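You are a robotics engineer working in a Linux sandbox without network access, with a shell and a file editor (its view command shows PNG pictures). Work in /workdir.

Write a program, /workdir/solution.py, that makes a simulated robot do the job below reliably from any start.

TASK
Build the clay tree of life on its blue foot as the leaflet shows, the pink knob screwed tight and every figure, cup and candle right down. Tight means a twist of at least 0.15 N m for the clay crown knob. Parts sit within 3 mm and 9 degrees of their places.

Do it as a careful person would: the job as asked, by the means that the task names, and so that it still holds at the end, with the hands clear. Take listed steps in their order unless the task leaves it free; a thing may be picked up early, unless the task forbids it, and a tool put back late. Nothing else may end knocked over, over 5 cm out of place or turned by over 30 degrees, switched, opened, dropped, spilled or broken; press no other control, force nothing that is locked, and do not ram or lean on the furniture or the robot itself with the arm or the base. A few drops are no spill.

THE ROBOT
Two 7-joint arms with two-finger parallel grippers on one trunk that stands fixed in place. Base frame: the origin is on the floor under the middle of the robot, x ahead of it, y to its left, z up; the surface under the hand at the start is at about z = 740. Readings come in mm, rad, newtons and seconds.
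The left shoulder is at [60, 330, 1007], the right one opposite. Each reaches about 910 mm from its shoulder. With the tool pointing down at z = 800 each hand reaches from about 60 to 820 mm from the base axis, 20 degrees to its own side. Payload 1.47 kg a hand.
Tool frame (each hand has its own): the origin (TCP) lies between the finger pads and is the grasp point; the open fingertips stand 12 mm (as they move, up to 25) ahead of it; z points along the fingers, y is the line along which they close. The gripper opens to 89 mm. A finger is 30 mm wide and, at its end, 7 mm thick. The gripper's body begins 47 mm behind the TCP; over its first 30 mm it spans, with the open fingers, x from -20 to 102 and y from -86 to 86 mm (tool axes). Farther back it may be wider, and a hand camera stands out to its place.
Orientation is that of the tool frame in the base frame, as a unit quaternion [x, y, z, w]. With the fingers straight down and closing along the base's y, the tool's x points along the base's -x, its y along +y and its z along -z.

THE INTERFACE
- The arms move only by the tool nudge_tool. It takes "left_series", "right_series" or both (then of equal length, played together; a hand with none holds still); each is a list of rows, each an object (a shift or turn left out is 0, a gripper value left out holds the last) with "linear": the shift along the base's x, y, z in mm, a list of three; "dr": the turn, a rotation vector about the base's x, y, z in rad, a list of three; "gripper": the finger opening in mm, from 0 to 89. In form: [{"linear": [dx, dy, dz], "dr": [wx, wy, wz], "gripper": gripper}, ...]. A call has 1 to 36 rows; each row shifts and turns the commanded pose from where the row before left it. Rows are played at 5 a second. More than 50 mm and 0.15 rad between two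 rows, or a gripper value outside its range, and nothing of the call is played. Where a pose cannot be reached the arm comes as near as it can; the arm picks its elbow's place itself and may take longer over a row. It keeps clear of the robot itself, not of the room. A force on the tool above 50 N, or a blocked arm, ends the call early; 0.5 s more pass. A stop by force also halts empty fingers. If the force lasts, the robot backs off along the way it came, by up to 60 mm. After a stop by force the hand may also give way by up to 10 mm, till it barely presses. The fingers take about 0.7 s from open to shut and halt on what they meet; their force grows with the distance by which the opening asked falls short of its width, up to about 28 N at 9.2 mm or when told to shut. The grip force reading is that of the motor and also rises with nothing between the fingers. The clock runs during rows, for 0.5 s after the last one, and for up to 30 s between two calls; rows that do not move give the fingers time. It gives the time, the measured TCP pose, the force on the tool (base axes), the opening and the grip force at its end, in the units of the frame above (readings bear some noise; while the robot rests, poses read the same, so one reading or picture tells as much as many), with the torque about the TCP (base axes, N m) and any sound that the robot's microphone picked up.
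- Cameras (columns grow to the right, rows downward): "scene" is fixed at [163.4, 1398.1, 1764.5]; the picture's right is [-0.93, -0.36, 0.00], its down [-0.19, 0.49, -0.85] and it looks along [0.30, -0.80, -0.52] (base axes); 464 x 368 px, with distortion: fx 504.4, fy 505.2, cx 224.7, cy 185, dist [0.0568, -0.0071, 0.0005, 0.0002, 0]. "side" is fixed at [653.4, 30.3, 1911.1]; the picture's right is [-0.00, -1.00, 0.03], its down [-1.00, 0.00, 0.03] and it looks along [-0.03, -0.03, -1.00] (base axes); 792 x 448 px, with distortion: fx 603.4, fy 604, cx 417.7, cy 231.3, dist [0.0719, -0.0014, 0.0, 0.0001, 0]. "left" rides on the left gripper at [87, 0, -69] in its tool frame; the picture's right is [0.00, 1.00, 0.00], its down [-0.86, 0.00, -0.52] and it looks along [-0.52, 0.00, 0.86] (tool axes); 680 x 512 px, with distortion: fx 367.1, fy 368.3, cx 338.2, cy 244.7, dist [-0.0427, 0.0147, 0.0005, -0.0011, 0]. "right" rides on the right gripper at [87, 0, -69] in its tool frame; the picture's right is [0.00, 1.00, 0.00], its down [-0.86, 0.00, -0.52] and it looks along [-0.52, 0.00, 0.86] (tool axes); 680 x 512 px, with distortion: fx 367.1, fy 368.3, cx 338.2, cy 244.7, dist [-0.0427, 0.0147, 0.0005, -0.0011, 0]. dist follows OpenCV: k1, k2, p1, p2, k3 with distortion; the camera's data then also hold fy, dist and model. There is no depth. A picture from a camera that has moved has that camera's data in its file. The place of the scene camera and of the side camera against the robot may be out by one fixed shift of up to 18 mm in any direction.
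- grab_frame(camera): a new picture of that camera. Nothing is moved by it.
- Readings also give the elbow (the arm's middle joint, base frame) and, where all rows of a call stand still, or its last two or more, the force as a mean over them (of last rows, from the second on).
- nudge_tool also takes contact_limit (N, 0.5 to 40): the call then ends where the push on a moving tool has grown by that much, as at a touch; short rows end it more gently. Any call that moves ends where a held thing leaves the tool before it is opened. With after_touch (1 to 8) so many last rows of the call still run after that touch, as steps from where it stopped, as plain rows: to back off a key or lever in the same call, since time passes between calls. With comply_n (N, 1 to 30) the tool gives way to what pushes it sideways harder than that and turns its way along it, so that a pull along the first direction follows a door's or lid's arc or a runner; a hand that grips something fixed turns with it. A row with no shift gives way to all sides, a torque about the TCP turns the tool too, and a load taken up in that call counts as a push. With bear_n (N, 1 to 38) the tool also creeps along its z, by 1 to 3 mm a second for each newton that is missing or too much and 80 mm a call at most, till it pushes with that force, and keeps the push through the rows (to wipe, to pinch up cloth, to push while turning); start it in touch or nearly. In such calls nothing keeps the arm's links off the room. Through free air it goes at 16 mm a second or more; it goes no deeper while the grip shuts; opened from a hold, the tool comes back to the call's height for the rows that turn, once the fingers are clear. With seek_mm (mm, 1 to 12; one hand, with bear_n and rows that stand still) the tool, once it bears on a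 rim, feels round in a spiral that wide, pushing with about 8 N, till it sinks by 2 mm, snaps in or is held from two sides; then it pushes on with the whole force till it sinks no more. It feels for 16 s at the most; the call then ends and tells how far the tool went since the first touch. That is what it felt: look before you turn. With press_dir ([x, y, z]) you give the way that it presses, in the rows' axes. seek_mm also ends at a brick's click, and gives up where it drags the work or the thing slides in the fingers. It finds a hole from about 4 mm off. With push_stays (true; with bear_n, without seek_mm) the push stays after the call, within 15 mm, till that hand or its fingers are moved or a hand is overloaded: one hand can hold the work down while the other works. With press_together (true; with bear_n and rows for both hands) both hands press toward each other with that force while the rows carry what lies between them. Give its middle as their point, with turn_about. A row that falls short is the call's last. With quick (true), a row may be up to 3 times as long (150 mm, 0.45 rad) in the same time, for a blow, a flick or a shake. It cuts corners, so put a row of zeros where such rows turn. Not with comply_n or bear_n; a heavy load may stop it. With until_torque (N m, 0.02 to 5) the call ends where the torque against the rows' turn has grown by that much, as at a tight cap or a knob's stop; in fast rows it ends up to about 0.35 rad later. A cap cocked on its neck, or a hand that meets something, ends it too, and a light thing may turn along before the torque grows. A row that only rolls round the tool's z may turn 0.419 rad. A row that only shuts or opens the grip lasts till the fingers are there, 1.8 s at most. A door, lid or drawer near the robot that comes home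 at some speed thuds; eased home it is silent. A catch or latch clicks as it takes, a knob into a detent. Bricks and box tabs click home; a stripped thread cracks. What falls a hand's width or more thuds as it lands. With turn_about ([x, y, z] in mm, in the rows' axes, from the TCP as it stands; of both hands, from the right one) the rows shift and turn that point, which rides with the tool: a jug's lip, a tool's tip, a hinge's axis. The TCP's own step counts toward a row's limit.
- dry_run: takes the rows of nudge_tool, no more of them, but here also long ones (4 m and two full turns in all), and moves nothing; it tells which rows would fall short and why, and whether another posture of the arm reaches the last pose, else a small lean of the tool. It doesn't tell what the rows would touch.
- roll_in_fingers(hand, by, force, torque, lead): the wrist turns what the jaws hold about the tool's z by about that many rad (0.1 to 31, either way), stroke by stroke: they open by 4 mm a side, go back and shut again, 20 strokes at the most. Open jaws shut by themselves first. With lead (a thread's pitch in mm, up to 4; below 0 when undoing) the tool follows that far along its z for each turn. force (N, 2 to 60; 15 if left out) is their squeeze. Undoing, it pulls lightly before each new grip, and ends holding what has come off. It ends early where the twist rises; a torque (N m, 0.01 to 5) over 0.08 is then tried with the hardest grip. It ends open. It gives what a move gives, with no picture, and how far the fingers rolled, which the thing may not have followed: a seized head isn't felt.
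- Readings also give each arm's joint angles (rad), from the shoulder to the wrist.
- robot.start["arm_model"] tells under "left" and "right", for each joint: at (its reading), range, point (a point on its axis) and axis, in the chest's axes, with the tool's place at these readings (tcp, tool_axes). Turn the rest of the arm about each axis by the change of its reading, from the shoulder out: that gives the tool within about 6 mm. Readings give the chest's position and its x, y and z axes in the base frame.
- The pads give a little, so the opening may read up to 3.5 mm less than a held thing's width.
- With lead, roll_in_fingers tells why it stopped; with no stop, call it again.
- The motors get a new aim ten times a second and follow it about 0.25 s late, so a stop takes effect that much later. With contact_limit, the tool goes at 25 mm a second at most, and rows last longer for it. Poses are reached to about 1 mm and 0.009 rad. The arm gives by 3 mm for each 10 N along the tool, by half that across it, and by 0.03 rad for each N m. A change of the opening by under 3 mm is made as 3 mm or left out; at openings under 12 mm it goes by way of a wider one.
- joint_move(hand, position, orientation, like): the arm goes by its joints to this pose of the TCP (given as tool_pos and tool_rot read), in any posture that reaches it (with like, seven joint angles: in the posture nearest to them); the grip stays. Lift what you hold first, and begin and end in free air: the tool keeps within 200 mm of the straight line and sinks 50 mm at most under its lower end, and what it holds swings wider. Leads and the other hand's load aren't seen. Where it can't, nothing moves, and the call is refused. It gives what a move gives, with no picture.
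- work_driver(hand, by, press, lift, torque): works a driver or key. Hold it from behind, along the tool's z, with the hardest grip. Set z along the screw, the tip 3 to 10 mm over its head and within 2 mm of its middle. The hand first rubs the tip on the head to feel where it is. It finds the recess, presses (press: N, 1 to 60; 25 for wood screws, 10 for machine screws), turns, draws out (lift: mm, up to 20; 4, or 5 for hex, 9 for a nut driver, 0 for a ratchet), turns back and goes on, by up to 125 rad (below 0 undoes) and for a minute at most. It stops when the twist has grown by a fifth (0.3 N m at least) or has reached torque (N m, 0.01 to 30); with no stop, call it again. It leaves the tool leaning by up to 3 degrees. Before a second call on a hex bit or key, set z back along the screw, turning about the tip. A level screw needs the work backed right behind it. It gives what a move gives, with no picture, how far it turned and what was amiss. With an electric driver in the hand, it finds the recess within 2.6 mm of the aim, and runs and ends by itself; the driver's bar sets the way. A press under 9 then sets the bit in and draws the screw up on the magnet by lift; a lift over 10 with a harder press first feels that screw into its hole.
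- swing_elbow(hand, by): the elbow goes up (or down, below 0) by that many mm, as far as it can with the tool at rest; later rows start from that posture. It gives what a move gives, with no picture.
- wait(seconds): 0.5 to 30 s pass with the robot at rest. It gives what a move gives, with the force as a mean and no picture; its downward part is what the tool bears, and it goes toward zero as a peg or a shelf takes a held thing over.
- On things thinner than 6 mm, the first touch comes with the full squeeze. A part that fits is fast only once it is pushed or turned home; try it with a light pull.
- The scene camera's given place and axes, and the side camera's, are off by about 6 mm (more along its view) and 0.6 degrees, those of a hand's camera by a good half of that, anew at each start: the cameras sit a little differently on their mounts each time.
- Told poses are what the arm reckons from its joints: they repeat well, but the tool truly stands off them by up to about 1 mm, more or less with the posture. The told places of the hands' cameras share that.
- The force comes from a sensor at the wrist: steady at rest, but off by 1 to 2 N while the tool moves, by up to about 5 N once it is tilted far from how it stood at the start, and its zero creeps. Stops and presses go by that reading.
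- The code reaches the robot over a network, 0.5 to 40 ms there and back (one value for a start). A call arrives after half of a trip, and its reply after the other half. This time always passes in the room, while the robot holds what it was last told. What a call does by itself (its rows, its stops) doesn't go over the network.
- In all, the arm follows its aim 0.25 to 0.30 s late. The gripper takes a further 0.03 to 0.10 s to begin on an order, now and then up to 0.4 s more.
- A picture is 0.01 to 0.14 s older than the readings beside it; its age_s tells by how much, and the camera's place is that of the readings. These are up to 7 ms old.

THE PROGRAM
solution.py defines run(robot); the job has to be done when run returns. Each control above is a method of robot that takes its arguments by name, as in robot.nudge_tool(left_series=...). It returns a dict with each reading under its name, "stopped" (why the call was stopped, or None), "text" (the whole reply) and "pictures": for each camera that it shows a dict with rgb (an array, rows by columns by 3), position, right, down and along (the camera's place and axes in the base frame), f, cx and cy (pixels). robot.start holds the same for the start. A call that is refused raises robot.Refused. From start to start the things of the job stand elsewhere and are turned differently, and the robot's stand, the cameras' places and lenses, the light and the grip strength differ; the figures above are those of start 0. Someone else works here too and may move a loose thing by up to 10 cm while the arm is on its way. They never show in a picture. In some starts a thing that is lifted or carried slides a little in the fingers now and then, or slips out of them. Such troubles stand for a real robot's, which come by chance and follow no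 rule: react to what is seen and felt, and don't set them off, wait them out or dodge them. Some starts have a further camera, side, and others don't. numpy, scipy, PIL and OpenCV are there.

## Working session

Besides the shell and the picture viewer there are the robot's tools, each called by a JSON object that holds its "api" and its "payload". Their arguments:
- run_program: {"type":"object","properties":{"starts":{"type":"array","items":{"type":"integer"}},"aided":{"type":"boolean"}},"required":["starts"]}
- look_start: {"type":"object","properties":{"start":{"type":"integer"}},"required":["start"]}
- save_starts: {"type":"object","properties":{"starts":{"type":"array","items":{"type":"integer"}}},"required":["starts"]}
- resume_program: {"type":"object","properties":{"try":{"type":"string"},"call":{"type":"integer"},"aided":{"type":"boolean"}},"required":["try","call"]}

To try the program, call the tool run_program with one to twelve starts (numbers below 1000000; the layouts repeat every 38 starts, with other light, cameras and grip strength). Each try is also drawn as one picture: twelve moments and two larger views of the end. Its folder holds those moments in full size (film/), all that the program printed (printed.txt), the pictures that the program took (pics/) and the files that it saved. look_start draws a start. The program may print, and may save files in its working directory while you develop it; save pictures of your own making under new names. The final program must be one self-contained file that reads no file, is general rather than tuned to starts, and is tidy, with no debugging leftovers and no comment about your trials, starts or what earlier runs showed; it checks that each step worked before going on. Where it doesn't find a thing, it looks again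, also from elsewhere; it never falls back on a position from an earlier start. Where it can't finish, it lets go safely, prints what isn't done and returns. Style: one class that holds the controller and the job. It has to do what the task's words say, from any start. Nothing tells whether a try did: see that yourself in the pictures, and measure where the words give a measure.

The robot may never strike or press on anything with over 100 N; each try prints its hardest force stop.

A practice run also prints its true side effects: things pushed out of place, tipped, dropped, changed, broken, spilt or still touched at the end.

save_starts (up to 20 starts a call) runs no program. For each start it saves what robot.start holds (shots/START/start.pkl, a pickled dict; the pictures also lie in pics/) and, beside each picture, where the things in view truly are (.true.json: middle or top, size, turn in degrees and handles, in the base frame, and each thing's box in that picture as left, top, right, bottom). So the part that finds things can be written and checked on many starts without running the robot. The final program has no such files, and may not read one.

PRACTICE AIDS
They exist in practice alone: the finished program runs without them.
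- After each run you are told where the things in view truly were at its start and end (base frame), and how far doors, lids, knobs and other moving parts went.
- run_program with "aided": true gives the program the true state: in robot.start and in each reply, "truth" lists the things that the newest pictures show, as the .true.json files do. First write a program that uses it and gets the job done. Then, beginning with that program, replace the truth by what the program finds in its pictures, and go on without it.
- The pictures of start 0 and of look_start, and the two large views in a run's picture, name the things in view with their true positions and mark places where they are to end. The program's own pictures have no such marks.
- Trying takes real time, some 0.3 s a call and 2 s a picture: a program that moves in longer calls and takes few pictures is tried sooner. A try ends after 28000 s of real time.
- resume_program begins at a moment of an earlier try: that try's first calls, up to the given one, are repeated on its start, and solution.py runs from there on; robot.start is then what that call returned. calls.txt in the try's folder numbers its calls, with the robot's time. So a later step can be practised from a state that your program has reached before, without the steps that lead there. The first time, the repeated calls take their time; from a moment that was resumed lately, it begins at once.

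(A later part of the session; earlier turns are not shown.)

```bash
cd /workdir && cat src/a_base.py src/b_solids.py src/c_shapes.py && cut -c1-200 src/c_palette.py | head -60
```

```text
import collections
import contextlib
import functools
import itertools
from types import SimpleNamespace as Record

import cv2
import numpy as np
from scipy.spatial import ConvexHull, cKDTree
from scipy.spatial.distance import cdist
from scipy.spatial.transform import Rotation

HANDS = ("left", "right")
X, Y, Z = np.eye(3)


# ---------------------------------------------------------------- poses (4 x 4, mm)

def pose(position=(0, 0, 0), axes=None):
    matrix = np.eye(4)
    matrix[:3, 3] = position
    if axes is not None:
        matrix[:3, :3] = axes
    return matrix


def shift(x=0.0, y=0.0, z=0.0):
    return pose((x, y, z))


def spin(vector):
    return cv2.Rodrigues(np.asarray(vector, float))[0]


def turn(axis, degrees):
    return pose(axes=spin(np.radians(degrees) * unit(axis)))


def unit(vector):
    return np.asarray(vector, float) / (np.linalg.norm(vector) + 1e-12)


def inverse(matrix):
    return pose(-matrix[:3, :3].T @ matrix[:3, 3], matrix[:3, :3].T)


def apply(matrix, points):
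    return np.asarray(points) @ matrix[:3, :3].T + matrix[:3, 3]


def moved(matrix, step, centre):
    """The pose shifted by step[:3] and turned by step[3:] about centre."""
    axes = spin(step[3:])
    return pose(centre + step[:3] - axes @ centre, axes) @ matrix


def rotation_between(start, end):
    return Rotation.from_matrix(end[:3, :3] @ start[:3, :3].T).as_rotvec()


def distance(a, b):
    return float(np.linalg.norm(a[:3, 3] - b[:3, 3]))


def angle(a, b):
    """Degrees between two directions."""
    return float(np.degrees(np.arccos(np.clip(unit(a) @ unit(b), -1, 1))))


def heading(vector):
    return float(np.degrees(np.arctan2(vector[1], vector[0])))


def wrap(degrees, period=360):
    return (degrees + period / 2) % period - period / 2


def aligning(source, target):
    """The smallest rotation that takes one direction into another."""
    return turn(np.cross(source, target) + 1e-9 * X, angle(source, target))


def blend(start, end, share):
    return pose(start[:3, 3] + share * (end[:3, 3] - start[:3, 3]),
                spin(share * rotation_between(start, end)) @ start[:3, :3])


# ---------------------------------------------------------------- convex solids

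def solid(colour, points, at=None):
    """The convex hull of the points, with its face planes."""
    points = np.asarray(points, float)
    if at is not None:
        points = apply(at, points)
    hull = ConvexHull(points)
    planes = hull.equations[np.unique(hull.equations.round(3), axis=0, return_index=True)[1]]
    points = points[hull.vertices]
    centre = (points.min(0) + points.max(0)) / 2
    return Record(colour=COLOURS.index(colour), points=points, normals=planes[:, :3],
                  offsets=planes[:, 3], centre=centre,
                  radius=np.linalg.norm(points - centre, axis=1).max())


def lathe(profile, sides=24):
    """Points of a turned shape with this (radius, height) profile."""
    around = (np.arange(sides) + 0.5) * 2 * np.pi / sides
    grow = 1.5 / (0.5 + np.cos(np.pi / sides))
    return [(grow * r * np.cos(a), grow * r * np.sin(a), z) for r, z in profile for a in around]


def egg(radii, rings=7, sides=14):
    rise = np.linspace(-1.4, 1.4, rings)
    return np.array(lathe(zip(np.cos(rise), np.sin(rise)), sides)) * radii * 1.015


def slab(outline, near, far):
    """Points of an (x, z) outline drawn out along y."""
    return [(x, y, z) for x, z in outline for y in (near, far)]


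def box(xs, ys, zs):
    return list(itertools.product(xs, ys, zs))


def cast(solids, origin, directions):
    """For rays from one origin: how far they get, and the index of the solid hit (or -1)."""
    depth = np.full(len(directions), np.inf)
    index = np.full(len(directions), -1)
    for number, piece in enumerate(solids):
        offset = piece.centre - origin
        near = np.flatnonzero(offset @ offset - (directions @ offset) ** 2 < piece.radius ** 2)
        if not len(near):
            continue
        slope = directions[near] @ piece.normals.T
        reach = -(piece.normals @ origin + piece.offsets) / np.where(slope == 0, 1e-12, slope)
        enter = np.where(slope < 0, reach, -np.inf).max(1)
        leave = np.where(slope >= 0, reach, np.inf).min(1)
        hit = (enter < leave) & (enter > 0) & (enter < depth[near])
        depth[near[hit]] = enter[hit]
        index[near[hit]] = number
    return depth, index



# ---------------------------------------------------------------- the parts
# A part's z points up as it sits in the tree; its origin is on the face that it sits on.

PEG = 13.0
RACK_TOP = 22.0
CANDLE_HOLE = 16.0


def barrel_profile(end, belly, height):
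    shoulder = end + 0.75 * (belly - end)
    return [(end, 0), (shoulder, height / 4), (belly, height / 2), (shoulder, height * 3 / 4), (end, height)]


def barrel(colour, end, belly, height):
    return solid(colour, lathe(barrel_profile(end, belly, height)))


def bead_shape(colour, end, belly, height):
    """A barrel with a bore, put together from wedges."""
    rings = np.reshape(lathe(barrel_profile(end, belly, height) + [(7.6, 0), (7.6, height)]), (7, 24, 3))
    return [solid(colour, [*rings[:5].take((k, k + 1, k + 2), 1, mode="wrap").reshape(-1, 3),
                           *rings[5:].take((k, k + 2), 1, mode="wrap").reshape(-1, 3)]) for k in range(0, 24, 2)]


def peg():
    return solid("dark", lathe([(2.2, -PEG), (3.4, 2 - PEG), (3.4, 0)], 16))


def socket(bottom, top, at):
    return solid("yellow", lathe([(8.85, bottom), (8.85, top)]), at)


def foot_shape():
    return [solid("blue", lathe([(74.85, 0), (74.85, 14.8), (70, 19.7)], 48)),
            solid("green", lathe([(33.7, 19.7), (21, 27)], 32)),
            solid("green", lathe([(21, 27), (20, 35.8)], 32)),
            solid("dark", box((-4.95, 4.95), (-4.95, 4.95), (35.8, 143.6))
                  + box((-3.1, 3.1), (-3.1, 3.1), (148.8,))),
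            solid("dark", lathe([(2.9, 148.8), (2.9, 160.4), (1.7, 161.9)], 12)),
            *(socket(19.7, 35, shift(x, y)) for x in (-39, 39) for y in (-39, 39))]


def bough_shape(span, top, leafy):
    solids = [barrel("green", 19.2, 22.3, 23.9)]
    for side in (turn(Z, 0), turn(Z, 180)):
        elbow = np.vstack([egg(8.75) + (span - 4.8, 0, 12), egg(8.75) + (span, 0, 17.5)])
        solids += [solid("green", lathe([(8.75, 18), (8.75, span - 4.8)]), side @ shift(z=12) @ turn(Y, 90)),
                   solid("green", elbow, side),
                   solid("green", lathe([(8.65, 17.5), (8.65, top - 17.3)]), side @ shift(span)),
                   socket(top - 17.3, top, side @ shift(span))]
        if leafy:
            leaf = slab([(0, -2), (5.6, 3), (8, 10.8), (0, 25.7), (-8, 10.8), (-5.6, 3)], -2.3, 2.3)
            solids += [socket(20, 37.1, side @ shift(95)),
                       solid("green", leaf, side @ shift(44.6, 0, 20.8) @ turn(Y, -8.4)),
                       solid("green", leaf, side @ shift(61.2, 0, 20.8) @ turn(Y, 26.5))]
    return solids


def marigold_shape():
    petal = [point for r, z in ((16.2, 9), (17.3, 17.9), (12.7, 21.1))
             for point in ((0, 0, z), (r, 0, z), (0.836 * r, 0.224 * r, z), (0.836 * r, -0.224 * r, z))]
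    return [peg(), solid("orange", lathe([(7.1, 0), (8, 6.6)], 16)),
            solid("orange", lathe([(9.7, 6.6), (13.9, 9)], 12)),
            solid("orange", lathe([(6.8, 21), (4.8, 23.7), (1, 24.9)], 12)),
            *(solid("orange", petal, turn(Z, 30 * k)) for k in range(12))]


def bird_shape():
    wing = [(6.3, 16.7), (-0.1, 20.9), (-8.6, 17.2), (-0.4, 12.6)]
    return [peg(), solid("yellow", lathe([(7.45, 0), (5.2, 7.65)], 16)),
            solid("teal", egg((9.4, 10, 14)), shift(0, 0, 16.7) @ turn(Y, 74.3) @ turn(Z, 90)),
            solid("teal", egg(6.55), shift(8.8, 0, 29.2)),
            solid("orange", lathe([(1.95, 15.1), (0.3, 20.6)], 8), shift(z=29.2) @ turn(Y, 90)),
            solid("pink", slab([(-9.4, 22.9), (-14.2, 33.5), (-19.6, 27.5), (-12.6, 18.3)], -3.1, 3.1)),
            solid("yellow", slab(wing, 9.4, 10.5)), solid("yellow", slab(wing, -9.4, -10.5))]


def sun_shape():
    middle = shift(z=33)
    return [peg(), solid("yellow", lathe([(9, 0), (6.2, 14)], 16)),
            solid("yellow", lathe([(9, -5.5), (18, -4), (18, 4), (9, 5.5)]), middle @ turn(X, 90)),
            *(solid("orange", slab([(-6, 17.5), (6, 17.5), (0, 28.4)], -3.05, 3.05), middle @ turn(Y, 30 * k))
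              for k in range(-5, 6))]


def cup_shape():
    return [peg(), solid("blue", lathe([(8, 0), (17.8, 4.7), (17.8, 7.8)])),
            solid("white", lathe([(12.45, 7.8), (12.35, 22.9)]))]


def candle_shape(colour, length):
    return [solid(colour, lathe([(6.85, 0), (6.85, length - 5.5), (2.6, length)]))]


def leaflet_shape():
    return [solid("white", box((0, 2), (-210, 210), (0, 300)), shift(z=5) @ turn(Y, 30)),
            solid("white", box((2, 150), (-210, 210), (0, 4)))]


def finger_reach(width):
    """How far the fingertips stand ahead of the TCP at this opening."""
    return np.sqrt(55 ** 2 - (width / 2 - 9) ** 2) - 30.04


def rounded(half, back, front, radius, near, far):
    arc = np.linspace(0, np.pi / 2, 4)
    return slab([(side * (half - radius + radius * np.cos(a)), z + way * radius * (np.sin(a) - 1))
                 for side in (-1, 1) for z, way in ((back, -1), (front, 1)) for a in arc], near, far)


FINGER = [solid("dark", rounded(15, -38.3, -1.5, 3.1, 0, 2)),
          solid("dark", rounded(16, -41.3, 0, 3.9, 2, 6.85)),
          solid("dark", rounded(8.1, -50, -9.4, 3.8, 6.85, 13.7)),
          solid("dark", lathe([(6, -13.5), (6, 13.5)], 12), shift(0, 10.8, -46) @ turn(Y, 90))]
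KNUCKLE = [solid("dark", box((-15, 15), (3, 22), (-42,)) + box((-15, 15), (-2, 45), (-75,)))]


def finger_places(tool, width):
    return [tool @ turn(Z, side) @ shift(0, width / 2, finger_reach(width)) for side in (0, 180)]


def finger_bodies(tool, width):
    return [(FINGER + KNUCKLE, place) for place in finger_places(tool, width)]


def skin(solids, spacing):
    """Points spread over the outside of the solids."""
    points = []
    for piece in solids:
        for a, b, c in piece.points[ConvexHull(piece.points).simplices]:
            count = int(np.linalg.norm([b - a, c - b, a - c], axis=1).max() / spacing * 1.5) + 1
            u, v = np.triu_indices(count + 1)
            points.append(a + np.outer(u / count, b - a) + np.outer(1 - v / count, c - a))
    points = np.concatenate(points)
    points = points[np.unique(np.round(points / spacing), axis=0, return_index=True)[1]]
    for piece in solids:
        points = points[(points @ piece.normals.T + piece.offsets).max(1) > -0.5]
    return points


def kind(name, solids, count, key, centre, period=0, tilts=(), stem=0.0):
    """key: the colours that give it away, near centre; period: degrees after which it looks alike;
    tilts: about how it may lie; stem: how deep it stands in a hole."""
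    corners = np.concatenate([piece.points for piece in solids])
    size = np.linalg.norm(corners - centre, axis=1).max()
    return Record(name=name, solids=solids, count=count, key=[COLOURS.index(c) for c in key],
                  centre=np.array(centre, float), period=period, tilts=tilts, loose=bool(tilts), stem=stem,
                  corners=corners, size=size, looks={},
                  skin=skin(solids, 2.5 if size < 60 else 4 if size < 200 else 12))


KINDS = {each.name: each for each in (
    kind("foot", foot_shape(), 1, ["blue"], (0, 0, 20), 90),
    kind("rack", [solid("rack", box((-110, 110), (-70, 70), (0, RACK_TOP)))], 2, ["rack"], (0, 0, 22), 180),
    kind("leaflet", leaflet_shape(), 1, ["white"], (40, 0, 70), 360),
    kind("wide bough", bough_shape(145, 49.1, True), 1, ["green"], (0, 0, 22), 180),
    kind("narrow bough", bough_shape(57, 47.3, False), 1, ["green"], (0, 0, 22), 180),
    kind("short bead", bead_shape("red", 18.3, 20.6, 21.8), 1, ["red"], (0, 0, 11), 0, (0, 90)),
    kind("tall bead", bead_shape("purple", 18.2, 20.7, 43.7), 1, ["purple"], (0, 0, 22), 0, (0, 90)),
    kind("knob", [barrel("pink", 15.7, 17.6, 17.9), solid("pink", lathe([(10.8, 17.9), (10.8, 33.3)]))],
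         1, ["pink"], (0, 0, 14), 0, (0, 90, 108, 180)),
    kind("marigold", marigold_shape(), 4, ["orange"], (0, 0, 14), 30, (0, 61, 84, 120, 162, 180), PEG),
    kind("bird", bird_shape(), 2, ["teal"], (2, 0, 19), 360, (0, 60, 82, 105, 135, 165), PEG),
    kind("sun", sun_shape(), 1, ["yellow"], (0, 0, 31), 180, (0, 65, 93, 180), PEG),
    kind("cup", cup_shape(), 4, ["blue", "white"], (0, 0, 11), 0, (0, 49, 80, 109, 180), PEG),
    kind("long candle", candle_shape("yellow", 75), 2, ["yellow"], (0, 0, 40), 0, (0, 90), CANDLE_HOLE),
    kind("short candle", candle_shape("red", 55), 2, ["red"], (0, 0, 30), 0, (0, 90), CANDLE_HOLE))}

# ---------------------------------------------------------------- paints
# Each paint is a mix of blobs over log(red / green), log(blue / green) and log(brightness):
# its name, the blob's weight, its middle and the lower triangle of its spread.

COLOURS = ("table", "floor", "rack", "orange", "yellow", "teal", "pink", "red", "purple", "green",
           "blue", "white", "dark")
WOOD = np.array([140.0, 108.0, 72.0])
PALETTE = (
    ("table", 0.24, (0.250, -0.369, 4.309), (0.036, 0.000, 0.053, -0.054, 0.050, 0.200)),
    ("table", 0.51, (0.249, -0.359, 4.591), (0.027, 0.002, 0.039, -0.033, -0.002, 0.148)),
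    ("table", 1.25, (0.240, -0.365, 4.745), (0.025, 0.001, 0.035, -0.037, 0.005, 0.101)),
    ("floor", 0.50, (0.518, -0.310, 4.245), (0.044, -0.005, 0.054, -0.037, 0.050, 0.188)),
    ("rack", 0.81, (0.313, -0.483, 4.872), (0.026, -0.005, 0.036, -0.082, 0.018, 0.129)),
    ("rack", 0.19, (0.362, -0.517, 4.439), (0.036, -0.025, 0.068, -0.067, 0.057, 0.170)),
    ("orange", 0.39, (0.760, -0.879, 4.267), (0.091, -0.113, 0.211, -0.114, -0.062, 0.202)),
    ("orange", 0.61, (0.724, -0.839, 4.681), (0.051, -0.088, 0.125, -0.059, 0.003, 0.131)),
    ("yellow", 0.26, (0.325, -0.892, 4.726), (0.065, -0.068, 0.093, -0.143, 0.003, 0.169)),
    ("yellow", 0.38, (0.303, -1.254, 4.846), (0.038, -0.135, 0.238, -0.070, -0.002, 0.128)),
    ("yellow", 0.36, (0.370, -1.563, 4.393), (0.052, -0.117, 0.344, -0.085, -0.026, 0.224)),
    ("teal", 0.40, (-0.482, -0.038, 4.373), (0.189, -0.016, 0.045, 0.002, 0.069, 0.257)),
    ("teal", 0.60, (-0.261, -0.063, 4.619), (0.080, -0.032, 0.049, -0.004, 0.050, 0.216)),
    ("pink", 0.77, (0.857, 0.279, 4.698), (0.137, 0.086, 0.058, -0.100, 0.086, 0.141)),
    ("pink", 0.23, (0.915, 0.272, 4.232), (0.126, 0.082, 0.081, -0.100, 0.095, 0.253)),
    ("red", 0.56, (1.212, -0.285, 4.123), (0.134, 0.034, 0.110, -0.013, 0.047, 0.219)),
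    ("red", 0.44, (1.109, -0.163, 4.476), (0.199, -0.009, 0.061, -0.112, 0.054, 0.118)),
    ("purple", 0.59, (0.354, 0.473, 4.535), (0.103, 0.155, 0.076, -0.198, 0.009, 0.147)),
    ("purple", 0.41, (0.434, 0.512, 4.063), (0.097, 0.135, 0.129, -0.110, -0.005, 0.279)),
    ("green", 0.26, (-0.206, -0.758, 4.079), (0.147, -0.072, 0.182, -0.021, 0.126, 0.281)),
    ("green", 0.18, (-0.526, -0.720, 4.228), (0.083, 0.013, 0.091, 0.058, -0.027, 0.204)),
    ("green", 0.56, (-0.187, -0.765, 4.515), (0.040, 0.036, 0.102, -0.021, 0.094, 0.190)),
    ("blue", 0.41, (-0.026, 0.312, 4.461), (0.075, -0.073, 0.108, -0.057, -0.159, 0.264)),
    ("blue", 0.59, (-0.138, 0.535, 4.245), (0.082, -0.031, 0.064, -0.029, -0.020, 0.204)),
    ("white", 0.63, (0.114, -0.165, 5.017), (0.029, -0.005, 0.035, -0.086, 0.046, 0.161)),
    ("white", 0.37, (0.127, -0.167, 4.577), (0.035, -0.005, 0.067, -0.033, 0.107, 0.228)),
    ("dark", 0.27, (0.361, -0.592, 3.350), (0.218, -0.097, 0.189, -0.066, -0.012, 0.241)),
    ("dark", 0.57, (0.194, -0.240, 3.688), (0.083, -0.058, 0.122, 0.053, -0.086, 0.261)),
    ("dark", 0.17, (0.140, -0.157, 4.202), (0.049, -0.018, 0.056, -0.106, 0.057, 0.193)),
)
```

```bash
cd /workdir && cat src/d_vision.py src/e_find.py
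```

```text
# ---------------------------------------------------------------- pictures

def colour_features(rgb):
    logs = np.log(np.asarray(rgb, np.float32) + 8)
    return np.stack([logs[..., 0] - logs[..., 1], logs[..., 2] - logs[..., 1],
                     np.log(np.mean(rgb, -1) + 8)], -1)


def colour_table():
    """For each of 64 x 64 x 64 colours, the chance of each paint."""
    grid = np.stack(np.meshgrid(*[np.arange(64) * 4 + 1.5] * 3, indexing="ij"), -1)
    features = colour_features(grid.reshape(-1, 3))
    chances = np.full((len(features), len(COLOURS)), 1e-5, np.float32)
    for name, weight, mean, (a, b, c, d, e, f) in PALETTE:
        spread = np.array([[a, 0, 0], [b, c, 0], [d, e, f]])
        away = ((features - mean) @ np.linalg.inv(spread).T) ** 2
        chances[:, COLOURS.index(name)] += weight / (a * c * f) * (1 + away.sum(1) / 8) ** -5.5
    return chances / chances.sum(1, keepdims=True)


CHANCES = colour_table()


def chances_of(rgb):
    cell = np.clip(rgb, 0, 255).astype(np.int32) >> 2
    return CHANCES[(cell[..., 0] << 12) + (cell[..., 1] << 6) + cell[..., 2]]


def straightened(picture):
    """The picture without lens distortion, and its focal length and centre."""
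    f, cx, cy = picture["f"], picture["cx"], picture["cy"]
    lens = np.array([[f, 0, cx], [0, picture.get("fy", f), cy], [0, 0, 1]])
    ideal = np.array([[f, 0, cx], [0, f, cy], [0, 0, 1]])
    maps = cv2.initUndistortRectifyMap(lens, np.array(picture.get("dist", np.zeros(5)), float), None,
                                       ideal, picture["rgb"].shape[1::-1], cv2.CV_32FC1)
    rgb = cv2.remap(np.float32(picture["rgb"]), *maps, cv2.INTER_CUBIC, borderMode=cv2.BORDER_REPLICATE)
    return np.clip(rgb, 0, 255), f, np.array([cx, cy])


def camera_pose(picture):
    axes = np.column_stack([picture["right"], picture["down"], picture["along"]])
    return pose(picture["position"], Rotation.from_matrix(axes).as_matrix())


def wood_gain(rgb):
    """Factors that bring the table's colour in this picture to the palette's."""
    pixels = rgb[::3, ::3].reshape(-1, 3)
    features = colour_features(pixels)
    centre = colour_features(WOOD)[:2]
    for width in (0.16, 0.08, 0.05):
        wood = (np.abs(features[:, :2] - centre).max(1) < width) & (pixels[:, 1] > 45)
        if wood.sum() < 200:
            return np.ones(3)
        centre = np.median(features[wood, :2], 0)
    return WOOD / np.median(pixels[wood], 0)


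def project(view, points):
    local = apply(inverse(view.pose), points)
    return local[..., :2] / np.maximum(local[..., 2:], 1) * view.f + view.centre


def rays(view, pixels):
    local = np.column_stack([(np.reshape(pixels, (-1, 2)) - view.centre) / view.f,
                             np.ones(np.size(pixels) // 2)])
    return local @ view.pose[:3, :3].T / np.linalg.norm(local, axis=1, keepdims=True)


def at_height(view, pixel, height):
    direction = rays(view, pixel)[0]
    return view.pose[:3, 3] + direction * (height - view.pose[2, 3]) / min(direction[2], -1e-3)


def in_picture(view, pixels, margin=0):
    return ((pixels >= margin) & (pixels <= np.array(view.rgb.shape[1::-1]) - 1 - margin)).all(-1)


def sample(image, pixels):
    pixels = np.float32(pixels)
    return cv2.remap(image, pixels[..., 0], pixels[..., 1], cv2.INTER_LINEAR,
                     borderMode=cv2.BORDER_REPLICATE)


def first_hit(view, bodies, pixels):
    """Depth and colour (-1: nothing) of what the posed bodies show at these pixels."""
    directions = rays(view, pixels)
    depth = np.full(len(directions), np.inf)
    colour = np.full(len(directions), -1)
    for solids, place in bodies:
        reach, index = cast(solids, apply(inverse(place), view.pose[:3, 3]), directions @ place[:3, :3])
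        nearer = reach < depth
        depth[nearer] = reach[nearer]
        colour[nearer] = np.array([piece.colour for piece in solids])[index[nearer]]
    return depth, colour


def outline(view, solids, place, others=(), spacing=2.0):
    """Visible colour edges of a posed body: points, outward image normals, inner colours."""
    points, normals, colours = [], [], []
    for piece in solids:
        corners = apply(place, piece.points)
        if apply(inverse(view.pose), corners)[:, 2].min() < 20:
            continue
        pixels = project(view, corners)
        ring = cv2.convexHull(np.float32(pixels), returnPoints=False).ravel()
        ring = np.append(ring, ring[0])
        sides = np.diff(pixels[ring], axis=0)
        lengths = np.linalg.norm(sides, axis=1) + 1e-9
        ends = np.cumsum(lengths)
        along = np.arange(spacing / 2, ends[-1], max(spacing, ends[-1] / 300))
        side = np.searchsorted(ends, along)
        share = (1 - (ends[side] - along) / lengths[side])[:, None]
        points.append(corners[ring[side]] * (1 - share) + corners[ring[side + 1]] * share)
        normals.append(sides[side, ::-1] * (1, -1) / lengths[side, None])
        colours.append(np.full(len(side), piece.colour))
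    if not points:
        return np.zeros((0, 3)), np.zeros((0, 2)), np.zeros(0, int)
    points, normals, colours = map(np.concatenate, (points, normals, colours))
    pixels = project(view, points)
    probes = np.concatenate([pixels + normals * step for step in (-1.0, 0.7, 2.2)])
    depth, seen = (a.reshape(3, -1) for a in first_hit(view, [(solids, place)], probes))
    own = np.linalg.norm(points - view.pose[:3, 3], axis=1)
    keep = in_picture(view, pixels, 6) & (seen[0] == colours) & (seen[1:] != colours).all(0)
    keep &= depth[1] > own - 1.5
    depth, seen = (a.reshape(3, -1) for a in first_hit(view, others, probes))
    keep &= (depth > own).all(0) & (seen[1:] != colours).all(0)
    return points[keep], normals[keep], colours[keep]


def find_edges(view, points, normals, colours, reach):
    """How far along its normal each outline point's edge lies in the picture, and how clearly."""
    steps = np.arange(-reach - 2, reach + 2.01, 0.5)
    profile = sample(view.rgb, project(view, points)[:, None] + normals[:, None] * steps[:, None])
    inside = np.take_along_axis(chances_of(profile), colours[:, None, None], 2)[..., 0]
    slope = np.linalg.norm(profile[:, 5:-3] - profile[:, 3:-5], axis=2)
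    drop = np.clip((inside[:, :-8] + inside[:, 1:-7] - inside[:, 7:-1] - inside[:, 8:]) / 2, 0, 1)
    steps = steps[4:-4]
    peak = np.zeros(slope.shape, bool)
    peak[:, 1:-1] = (slope[:, 1:-1] >= slope[:, :-2]) & (slope[:, 1:-1] >= slope[:, 2:])
    merit = peak * drop * np.minimum(slope / 12, 1)
    best = np.clip((merit * np.exp(-(steps / reach) ** 2)).argmax(1), 1, len(steps) - 2)
    rows = np.arange(len(best))
    before, top, after = (slope[rows, best + k] for k in (-1, 0, 1))
    fine = np.clip(0.25 * (after - before) / np.maximum(2 * top - before - after, 1e-6), -0.25, 0.25)
    return steps[best] + fine, merit[rows, best]


def edge_terms(view, solids, place, others, reach, centre, spacing=2.0):
    """Edge offsets, their weights and their slopes against a move of the body about centre."""
    points, normals, colours = outline(view, solids, place, others, spacing)
    if not len(points):
        return np.zeros(0), np.zeros(0), np.zeros((0, 6))
    offsets, merit = find_edges(view, points, normals, colours, reach)
    local = apply(inverse(view.pose), points)
    pull = np.column_stack([normals, -(normals * local[:, :2]).sum(1) / local[:, 2]])
    pull = (pull * view.f / local[:, 2:]) @ view.pose[:3, :3].T
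    return offsets, merit, np.column_stack([pull, np.cross(points - centre, pull)])


# ---------------------------------------------------------------- finding things

def spread_directions(count):
    height = 1 - (2 * np.arange(count) + 1) / count
    around = np.arange(count) * np.pi * (3 - 5 ** 0.5)
    return np.column_stack([np.cos(around), np.sin(around), 0 * height]) * np.sqrt(1 - height ** 2)[:, None] \
        + np.outer(height, Z)


DIRECTIONS = spread_directions(300)


def develop(view, rgb):
    view.rgb = np.float32(rgb)
    cell = np.clip(cv2.GaussianBlur(view.rgb, (0, 0), 0.7), 0, 255).astype(np.int32) >> 2
    view.cell = (cell[..., 0] << 12) + (cell[..., 1] << 6) + cell[..., 2]


def make_view(picture, place, gain, fingers):
    rgb, f, centre = straightened(picture)
    view = Record(f=f, centre=centre, pose=place, fingers=fingers)
    develop(view, rgb * gain)
    view.hidden = silhouette(view, fingers, 3)
    return view


def silhouette(view, bodies, grow=0):
    mask = np.zeros(view.rgb.shape[:2], np.uint8)
    for solids, place in bodies:
        for piece in solids:
            corners = apply(place, piece.points)
            if apply(inverse(view.pose), corners)[:, 2].min() > 5:
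                cv2.fillConvexPoly(mask, cv2.convexHull(np.int32(project(view, corners).round())), 1)
    return cv2.dilate(mask, np.ones((2 * grow + 1, 2 * grow + 1), np.uint8)) > 0


def seen_from(view, frame):
    """The same view, with places counted from another frame."""
    back = inverse(frame)
    return Record(**{**vars(view), "pose": back @ view.pose,
                     "fingers": [(solids, back @ place) for solids, place in view.fingers]})


def pixels_of(view, points):
    """Rows and columns of the points, and whether they are in open view."""
    pixels = project(view, points)
    inside = in_picture(view, pixels)
    columns, rows = np.moveaxis(np.where(inside[..., None], pixels + 0.5, 0).astype(int), -1, 0)
    return rows, columns, inside & ~view.hidden[rows, columns]


def look_of(sort, direction):
    """Evenly spread points on and just round the kind as seen from one of the DIRECTIONS."""
    if direction not in sort.looks:
        frame = pose(sort.centre + DIRECTIONS[direction] * 3000) @ aligning(Z, -DIRECTIONS[direction])
        flat = apply(inverse(frame), sort.corners)[:, :2]
        step = np.sqrt(np.ptp(flat, axis=0).prod() / 400)
        lines = (np.arange(a - 2.5 * step, b + 3 * step, step) for a, b in zip(flat.min(0), flat.max(0)))
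        grid = np.stack(np.meshgrid(*lines, [3000.0]), -1).reshape(-1, 3) @ frame[:3, :3].T
        grid /= np.linalg.norm(grid, axis=1, keepdims=True)
        depth, index = cast(sort.solids, frame[:3, 3], grid)
        hit = np.flatnonzero(index >= 0)
        gap, nearest = cKDTree(3000 * grid[hit]).query(3000 * grid)
        keep = (gap == 0) | (gap > 1.2 * step) & (gap < 2.5 * step)
        source = hit[nearest[keep]]
        sort.looks[direction] = Record(
            points=frame[:3, 3] + grid[keep] * depth[source, None], inside=gap[keep] == 0, area=step ** 2,
            colours=np.array([piece.colour for piece in sort.solids])[index[source]])
    return sort.looks[direction]


def agreement(sort, places, views, ground=-np.inf, others=()):
    """For each pose: the area whose colour is right less the area where it is wrong, and the area seen."""
    places = np.asarray(places)
    gain, area = np.zeros((2, len(places)))
    centres = places[:, :3, :3] @ sort.centre + places[:, :3, 3]
    for view in views:
        toward = np.einsum("nji,nj->ni", places[:, :3, :3], view.pose[:3, 3] - centres)
        nearest = (toward @ DIRECTIONS.T).argmax(1)
        for direction in np.unique(nearest):
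            look, group = look_of(sort, direction), nearest == direction
            world = look.points @ places[group, :3, :3].transpose(0, 2, 1) + places[group, None, :3, 3]
            rows, columns, open_ = pixels_of(view, world)
            open_ &= world[..., 2] > ground - np.where(look.inside, 0.5, 50)
            if others:
                depth = first_hit(view, others, project(view, world))[0].reshape(open_.shape)
                open_ &= depth > np.linalg.norm(world - view.pose[:3, 3], axis=2) - np.where(look.inside, 1.5, 6)
            chance = CHANCES[view.cell[rows, columns], look.colours]
            gain[group] += look.area * (np.where(look.inside, 2 * chance - 1, -1.5 * chance) * open_).sum(1)
            area[group] += look.area * (open_ & look.inside).sum(1)
    return gain / len(views), area / len(views)


def climb(sort, places, views, ground, moves, scales):
    """Moves each pose for as long as that makes it agree better with the views."""
    places = np.array(places)
    rows = np.arange(len(places))
    for scale in scales:
        steps = [np.zeros(6)] + [way * scale * np.array(move, float) for move in moves for way in (-1, 1)]
        centres = places[:, :3, :3] @ sort.centre + places[:, :3, 3]
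        tries = np.array([[moved(place, step, centre) for step in steps] for place, centre in zip(places, centres)])
        gain = agreement(sort, tries.reshape(-1, 4, 4), views, ground)[0].reshape(len(places), -1)
        places, best = tries[rows, gain.argmax(1)], gain.max(1)
    return places[np.argsort(-best)]


def fit(sort, place, views, freedom, others=(), reaches=(5, 3, 2, 2), ground=None):
    """Lays the outline on the pictures' edges; freedom holds the pose's spread in mm and degrees."""
    start, centre = place, apply(place, sort.centre)
    firmness = 1 / np.r_[freedom[:3], np.radians(freedom[3:])] ** 2
    for reach in reaches:
        middle = apply(place, sort.centre)
        terms = [edge_terms(view, sort.solids, place, [*view.fingers, *others], reach, middle) for view in views]
        offsets, merit, slopes = (np.concatenate(column) for column in zip(*terms))
        drift = np.r_[middle - centre, rotation_between(start, place)]
        prior, pull = np.diag(firmness), -firmness * drift
        if ground is not None:
            corners = apply(place, sort.corners)
            lowest = corners[corners[:, 2].argmin()]
            row = np.r_[Z, np.cross(lowest - middle, Z)]
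            prior, pull = prior + np.outer(row, row), pull + row * (ground - lowest[2])
        step = np.zeros(6)
        for width in (reach, reach / 2, reach / 3):
            weights = 0.5 * merit / (1 + ((offsets - slopes @ step) / width) ** 2) ** 2
            normal = slopes.T @ (slopes * weights[:, None]) + prior
            step = np.linalg.solve(normal, slopes.T @ (weights * offsets) + pull)
        place = moved(place, step, middle)
    matched = (merit > 0.2) & (np.abs(offsets - slopes @ step) < 1.2)
    gain, area = (value[0] for value in agreement(sort, [place], views, others=others))
    return Record(kind=sort, pose=place, edges=matched.sum() / max(len(matched), 20), gain=gain,
                  colour=gain / max(area, 1), area=area)


def best_views(views, point, count):
    """The nearest views that have the point in open sight."""
    around = point + np.array([(0, 0, 0), (12, 0, 0), (-12, 0, 0), (0, 12, 0), (0, -12, 0)])
    views = [view for view in views if pixels_of(view, around)[2].all()]
    return sorted(views, key=lambda view: np.linalg.norm(view.pose[:3, 3] - point))[:count]


def claims(view, things):
    """For each pixel, one bit for each paint that known things account for there."""
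    bits = np.zeros(view.rgb.shape[:2], np.int32)
    for thing in things:
        for colour in {piece.colour for piece in thing.kind.solids}:
            pieces = [piece for piece in thing.kind.solids if piece.colour == colour]
            bits[silhouette(view, [(pieces, thing.pose)], 2)] |= -1 if thing.kind.name == "leaflet" else 1 << colour
    return bits


def colour_maps(views, grid, heights, known=()):
    """How well the views agree on each paint at the points of a level grid, at each height."""
    total = np.zeros((len(heights), *grid.shape[:2], len(COLOURS)), np.float32)
    count = np.full((*total.shape[:3], 1), 0.2, np.float32)
    for view in views:
        bits = claims(view, known)
        for level, height in enumerate(heights):
            rows, columns, open_ = pixels_of(view, np.dstack([grid, np.full(grid.shape[:2], height)]))
            rows, columns = rows[open_], columns[open_]
            free = ~bits[rows, columns, None] >> np.arange(len(COLOURS)) & 1
            total[level, open_] += CHANCES[view.cell[rows, columns]] * free
            count[level, open_] += 1
    return total / count


def level_grid(low, high):
    return np.stack(np.meshgrid(*(np.arange(a, b, 4.0) for a, b in zip(low, high)), indexing="ij"), -1)


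def table_outline(views, height):
    """The corners of the largest stretch of wood in front of the robot."""
    grid = level_grid((100, -900), (1300, 900))
    wood = colour_maps(views, grid, [height])[0][..., [COLOURS.index("table"), COLOURS.index("rack")]].sum(-1) > 0.6
    _, labels, sizes, _ = cv2.connectedComponentsWithStats(cv2.erode(np.uint8(wood), np.ones((3, 3))))
    top = np.float32(grid[labels == 1 + sizes[1:, cv2.CC_STAT_AREA].argmax()])
    return cv2.boxPoints(cv2.minAreaRect(top))


def backdrop(table):
    """Points on what stands along the table's far edge, and on the shelf above it."""
    far = table.corners[:, 0].max()
    section = [(far - 80, z) for z in range(0, 600, 20)] + [(x, 590) for x in np.arange(far - 170, far - 80, 20)]
    return np.array([(x, y, table.height + z) for x, z in section for y in range(-800, 801, 20)])


def inset(corners, point):
    """How far the point lies inside the outline."""
    return cv2.pointPolygonTest(corners, (float(point[0]), float(point[1])), True)


def spots(sort, grid, maps, table):
    """Places on the table where the kind's key colour gathers."""
    blur = 1.5 if sort.size < 60 else 3 if "bough" in sort.name else 10
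    strength = np.max([cv2.GaussianBlur(level, (0, 0), blur) - cv2.GaussianBlur(level, (0, 0), 4 * blur)
                       for level in maps[..., sort.key].sum(-1)], 0)
    reach = int(4 * blur) | 1
    peaks = (strength >= cv2.dilate(strength, np.ones((reach, reach)))) & (strength > 0.1)
    found = grid[peaks][np.argsort(-strength[peaks])]
    return [spot for spot in found if inset(table.corners, spot) > 5][:4 * sort.count + 8]


def attitudes(sort, tilt):
    """Ways in which the kind may stand or lie at this tilt."""
    period = max(sort.period, 1)
    if tilt % 180 == 0:
        return [turn(X, tilt) @ turn(Z, yaw) for yaw in range(0, period, 10)]
    return [turn(Z, yaw) @ turn(Y, tilt) @ turn(Z, roll) for roll in range(0, period, 45) for yaw in range(0, 360, 20)]


def sight_line(sort, view, point):
    """The direction in which the view has the kind's key colour, close to the point."""
    pixel = project(view, point)
    radius = min(sort.size, 60) * view.f / np.linalg.norm(point - view.pose[:3, 3])
    offsets = np.stack(np.meshgrid(*[np.linspace(-radius, radius, 25)] * 2), -1).reshape(-1, 2)
    offsets = offsets[np.linalg.norm(offsets, axis=1) <= radius]
    for _ in range(3):
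        near = np.clip(pixel + offsets, 0, np.array(view.cell.shape[::-1]) - 1).astype(int)
        weights = CHANCES[view.cell[near[:, 1], near[:, 0]]][:, sort.key].sum(1) + 1e-6
        pixel = pixel + weights @ offsets / weights.sum()
    return rays(view, pixel)[0]


def resting(sort, attitude, origin, direction, ground):
    """The pose in which the kind rests on the ground with its centre on a line."""
    centre = apply(attitude, sort.centre)
    height = ground + centre[2] - (sort.corners @ attitude[2, :3]).min()
    return pose(origin + direction * (height - origin[2]) / direction[2] - centre) @ attitude


def locate(sort, spot, views, table, others):
    """The best reading of the views as a thing of this kind at about this spot, or None."""
    middle = np.r_[spot[:2], table.height + 22]
    views = best_views(views, middle, 4)
    if not views:
        return None
    on_rack = sort.size < 60 and any((np.abs(apply(inverse(other.pose), middle)[:2]) < (108, 68)).all()
                                     for other in others if other.kind.name == "rack")
    ground = table.height + RACK_TOP * on_rack
    line = (views[0].pose[:3, 3], sight_line(sort, views[0], middle)) if sort.loose else (middle, Z)
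    rests = [(tilt, ground) for tilt in sort.tilts or [0]] + [(0, ground - sort.stem)] * bool(on_rack and sort.stem)
    groups = [np.array([resting(sort, attitude, *line, level) for attitude in attitudes(sort, tilt)])
              for tilt, level in rests]
    places = np.concatenate([group[np.argsort(-agreement(sort, group, views, ground)[0])[:6]] for group in groups])
    stride = np.clip(sort.size / 12, 2.5, 12)
    moves = [(stride, 0, 0, 0, 0, 0), (0, stride, 0, 0, 0, 0), (0, 0, 0, 0, 0, stride / sort.size)]
    scales = (3, 2, 2, 1, 1, 0.5, 0.5) if sort.loose else (6, 4, 4, 2, 2, 2, 1, 1, 1, 0.5)
    places = climb(sort, places, views, ground, moves, scales)
    gain, area = agreement(sort, places, views, ground)
    if gain[0] <= 0.15 * area[0]:
        return None
    starts, found, bodies = [], [], bodies_of(others)
    for place in places[gain > 0.75 * gain[0]]:
        if len(starts) < 4 and all(difference(sort, place, other) > 25 for other in starts):
            starts.append(place)
            if abs(place[2, 2]) > 0.999:
                found.append(fit(sort, place, views, (8, 8, 0.05, 0.02, 0.02, 15), bodies, (8, 5, 3, 2, 2)))
            else:
                found.append(fit(sort, place, views, (6, 6, 6, 20, 20, 20), bodies, (5, 4, 3, 2, 2), ground))
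    return max(found, key=merit_of)


def remeasure(thing, views, table, others):
    """The best reading of the views as this thing at about its known pose, or None."""
    sort, bodies = thing.kind, bodies_of(others)
    freedom = (4, 4, 0.3, 0.05, 0.05, 10) if abs(thing.pose[2, 2]) > 0.999 else (4, 4, 2, 12, 12, 12)
    readings = [fit(sort, thing.pose, views, freedom, bodies, (9, 6, 4, 3, 2)),
                locate(sort, centre_of(thing), views, table, others)]
    readings = [each for each in readings if each and each.edges > 0.4 and each.colour > 0.1
                and not any(overlap(each, other) for other in others)]
    return max(readings, key=merit_of, default=None)


def absent(thing, views, others):
    """Whether the views have the thing's place in open sight, and show something else there."""
    gain, area = (value[0] for value in agreement(thing.kind, [thing.pose], views, others=others))
    return area > 0.25 * thing.kind.size ** 2 and gain < -0.25 * area


def shifted(thing, view, others):
    """Whether the view shows the thing away from its known pose."""
    found = fit(thing.kind, thing.pose, [view], (3, 3, 0.1, 0.1, 0.1, 5), others, (9, 6, 4, 2))
    return found.area > 60 and (found.edges < 0.25 or np.linalg.norm(centre_of(found) - centre_of(thing)) > 3)


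def fit_held(sort, place, views):
    """The pose of a part in the fingers; one view leaves its distance from the camera as it was."""
    frame = pose(views[0].pose[:3, 3]) @ aligning(Z, apply(place, sort.centre) - views[0].pose[:3, 3])
    freedom = (3, 3, 0.1 if len(views) == 1 else 3, 6, 6, 10)
    found = fit(sort, inverse(frame) @ place, [seen_from(view, frame) for view in views], freedom,
                reaches=(14, 10, 6, 4, 3, 2))
    found.pose = frame @ found.pose
    return found


def in_sight(lens, points, blockers):
    """Whether nothing stands between the lens and the points."""
    spans = np.linalg.norm(np.subtract(points, lens), axis=1)
    directions = np.subtract(points, lens) / spans[:, None]
    return all((cast(solids, apply(inverse(place), lens), directions @ place[:3, :3])[0] > spans - 3).all()
               for solids, place in blockers)


def difference(sort, a, b):
    """Degrees by which two poses of the kind look turned."""
    lean = angle(a[:3, 2], b[:3, 2])
    if not sort.period:
        return lean
    righted = aligning(b[:3, 2], a[:3, 2]) @ b
    return max(lean, abs(wrap(heading(a[:3, :3].T @ righted[:3, 0]), sort.period)))


def merit_of(thing):
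    return thing.gain * (0.3 + thing.edges) * (1.08 if thing.pose[2, 2] > 0.999 else 1)


def centre_of(thing):
    return apply(thing.pose, thing.kind.centre)


def bodies_of(things):
    return [(thing.kind.solids, thing.pose) for thing in things]


def overlap(a, b):
    """Whether two readings claim the same room."""
    small, large = sorted((a, b), key=lambda thing: thing.kind.size)
    if np.linalg.norm(centre_of(a) - centre_of(b)) > small.kind.size + large.kind.size:
        return False
    points = apply(inverse(large.pose) @ small.pose, small.kind.skin)
    inside = np.any([(points @ piece.normals.T + piece.offsets).max(1) < 1.5 for piece in large.kind.solids], 0)
    return inside.mean() > (0.45 if large.kind.name == "rack" and small.kind.loose else 0.2)


def detect(views, table, wanted, known=()):
    """Up to the wanted number of things of each kind, apart from those that are known."""
    grid = level_grid(table.corners.min(0) - 20, table.corners.max(0) + 20)
    things = list(known)
    for names in (["foot", "rack", "leaflet"], ["wide bough"], ["narrow bough"],
                  [name for name, sort in KINDS.items() if sort.loose]):
        sorts = [KINDS[name] for name in names if wanted.get(name)]
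        if not sorts:
            continue
        maps = colour_maps(views, grid, table.height + np.array([10, 22, 34, 46]), things)
        readings = [locate(sort, spot, views, table, things)
                    for sort in sorts for spot in spots(sort, grid, maps, table)]
        for thing in sorted(filter(None, readings), key=merit_of, reverse=True):
            room = wanted[thing.kind.name] - sum(other.kind is thing.kind for other in things[len(known):])
            if room and thing.edges > (0.42 if thing.kind.loose else 0.2) and not any(overlap(thing, other) for other in things):
                things.append(thing)
    return things[len(known):]


def calibrate(shots, things, reaches):
    """The move of a hand camera, in its own axes, that lays its fingers and the upright things on its pictures.

    Returns that move and how far the table lies above where the things were taken to stand."""
    spread = np.r_[4, 4, 4, np.radians([0.5] * 3), 2, np.tile([3, 3, 0.05], len(things))]
    values = np.zeros(len(spread))
    for reach in reaches:
        mount, rows = moved(np.eye(4), values[:6], np.zeros(3)), []
        places = [moved(thing.pose, np.r_[x, y, values[6], 0, 0, yaw], thing.pose[:3, 3])
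                  for thing, (x, y, yaw) in zip(things, values[7:].reshape(-1, 3))]
        bodies = [(thing.kind.solids, place) for thing, place in zip(things, places)]
        for shot in shots:
            view = Record(**{**vars(shot), "pose": shot.pose @ mount})
            targets = [(FINGER, place, [(KNUCKLE, place)], None) for _, place in view.fingers]
            targets += [(*body, view.fingers + bodies[:k] + bodies[k + 1:], 7 + 3 * k) for k, body in enumerate(bodies)]
            for solids, place, others, column in targets:
                offsets, merit, slopes = edge_terms(view, solids, place, others, reach, place[:3, 3], 4.0)
                row = np.zeros((len(offsets), len(spread)))
                about_lens = slopes[:, 3:] + np.cross(place[:3, 3] - view.pose[:3, 3], slopes[:, :3])
                row[:, :3], row[:, 3:6] = -slopes[:, :3] @ view.pose[:3, :3], -about_lens @ view.pose[:3, :3]
                if column:
                    row[:, [column, column + 1, 6, column + 2]] = slopes[:, [0, 1, 2, 5]]
                rows.append((offsets, merit * (1 if column else 0.2), row))
        offsets, merit, slopes = (np.concatenate(column) for column in zip(*rows))
        step = np.zeros(len(spread))
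        for width in (reach, reach / 2, reach / 3):
            weights = merit / (1 + ((offsets - slopes @ step) / width) ** 2) ** 2
            step = np.linalg.solve(slopes.T @ (slopes * weights[:, None]) + np.diag(spread ** -2),
                                   slopes.T @ (weights * offsets) - values / spread ** 2)
        values += step
    return moved(np.eye(4), values[:6], np.zeros(3)), values[6]
```

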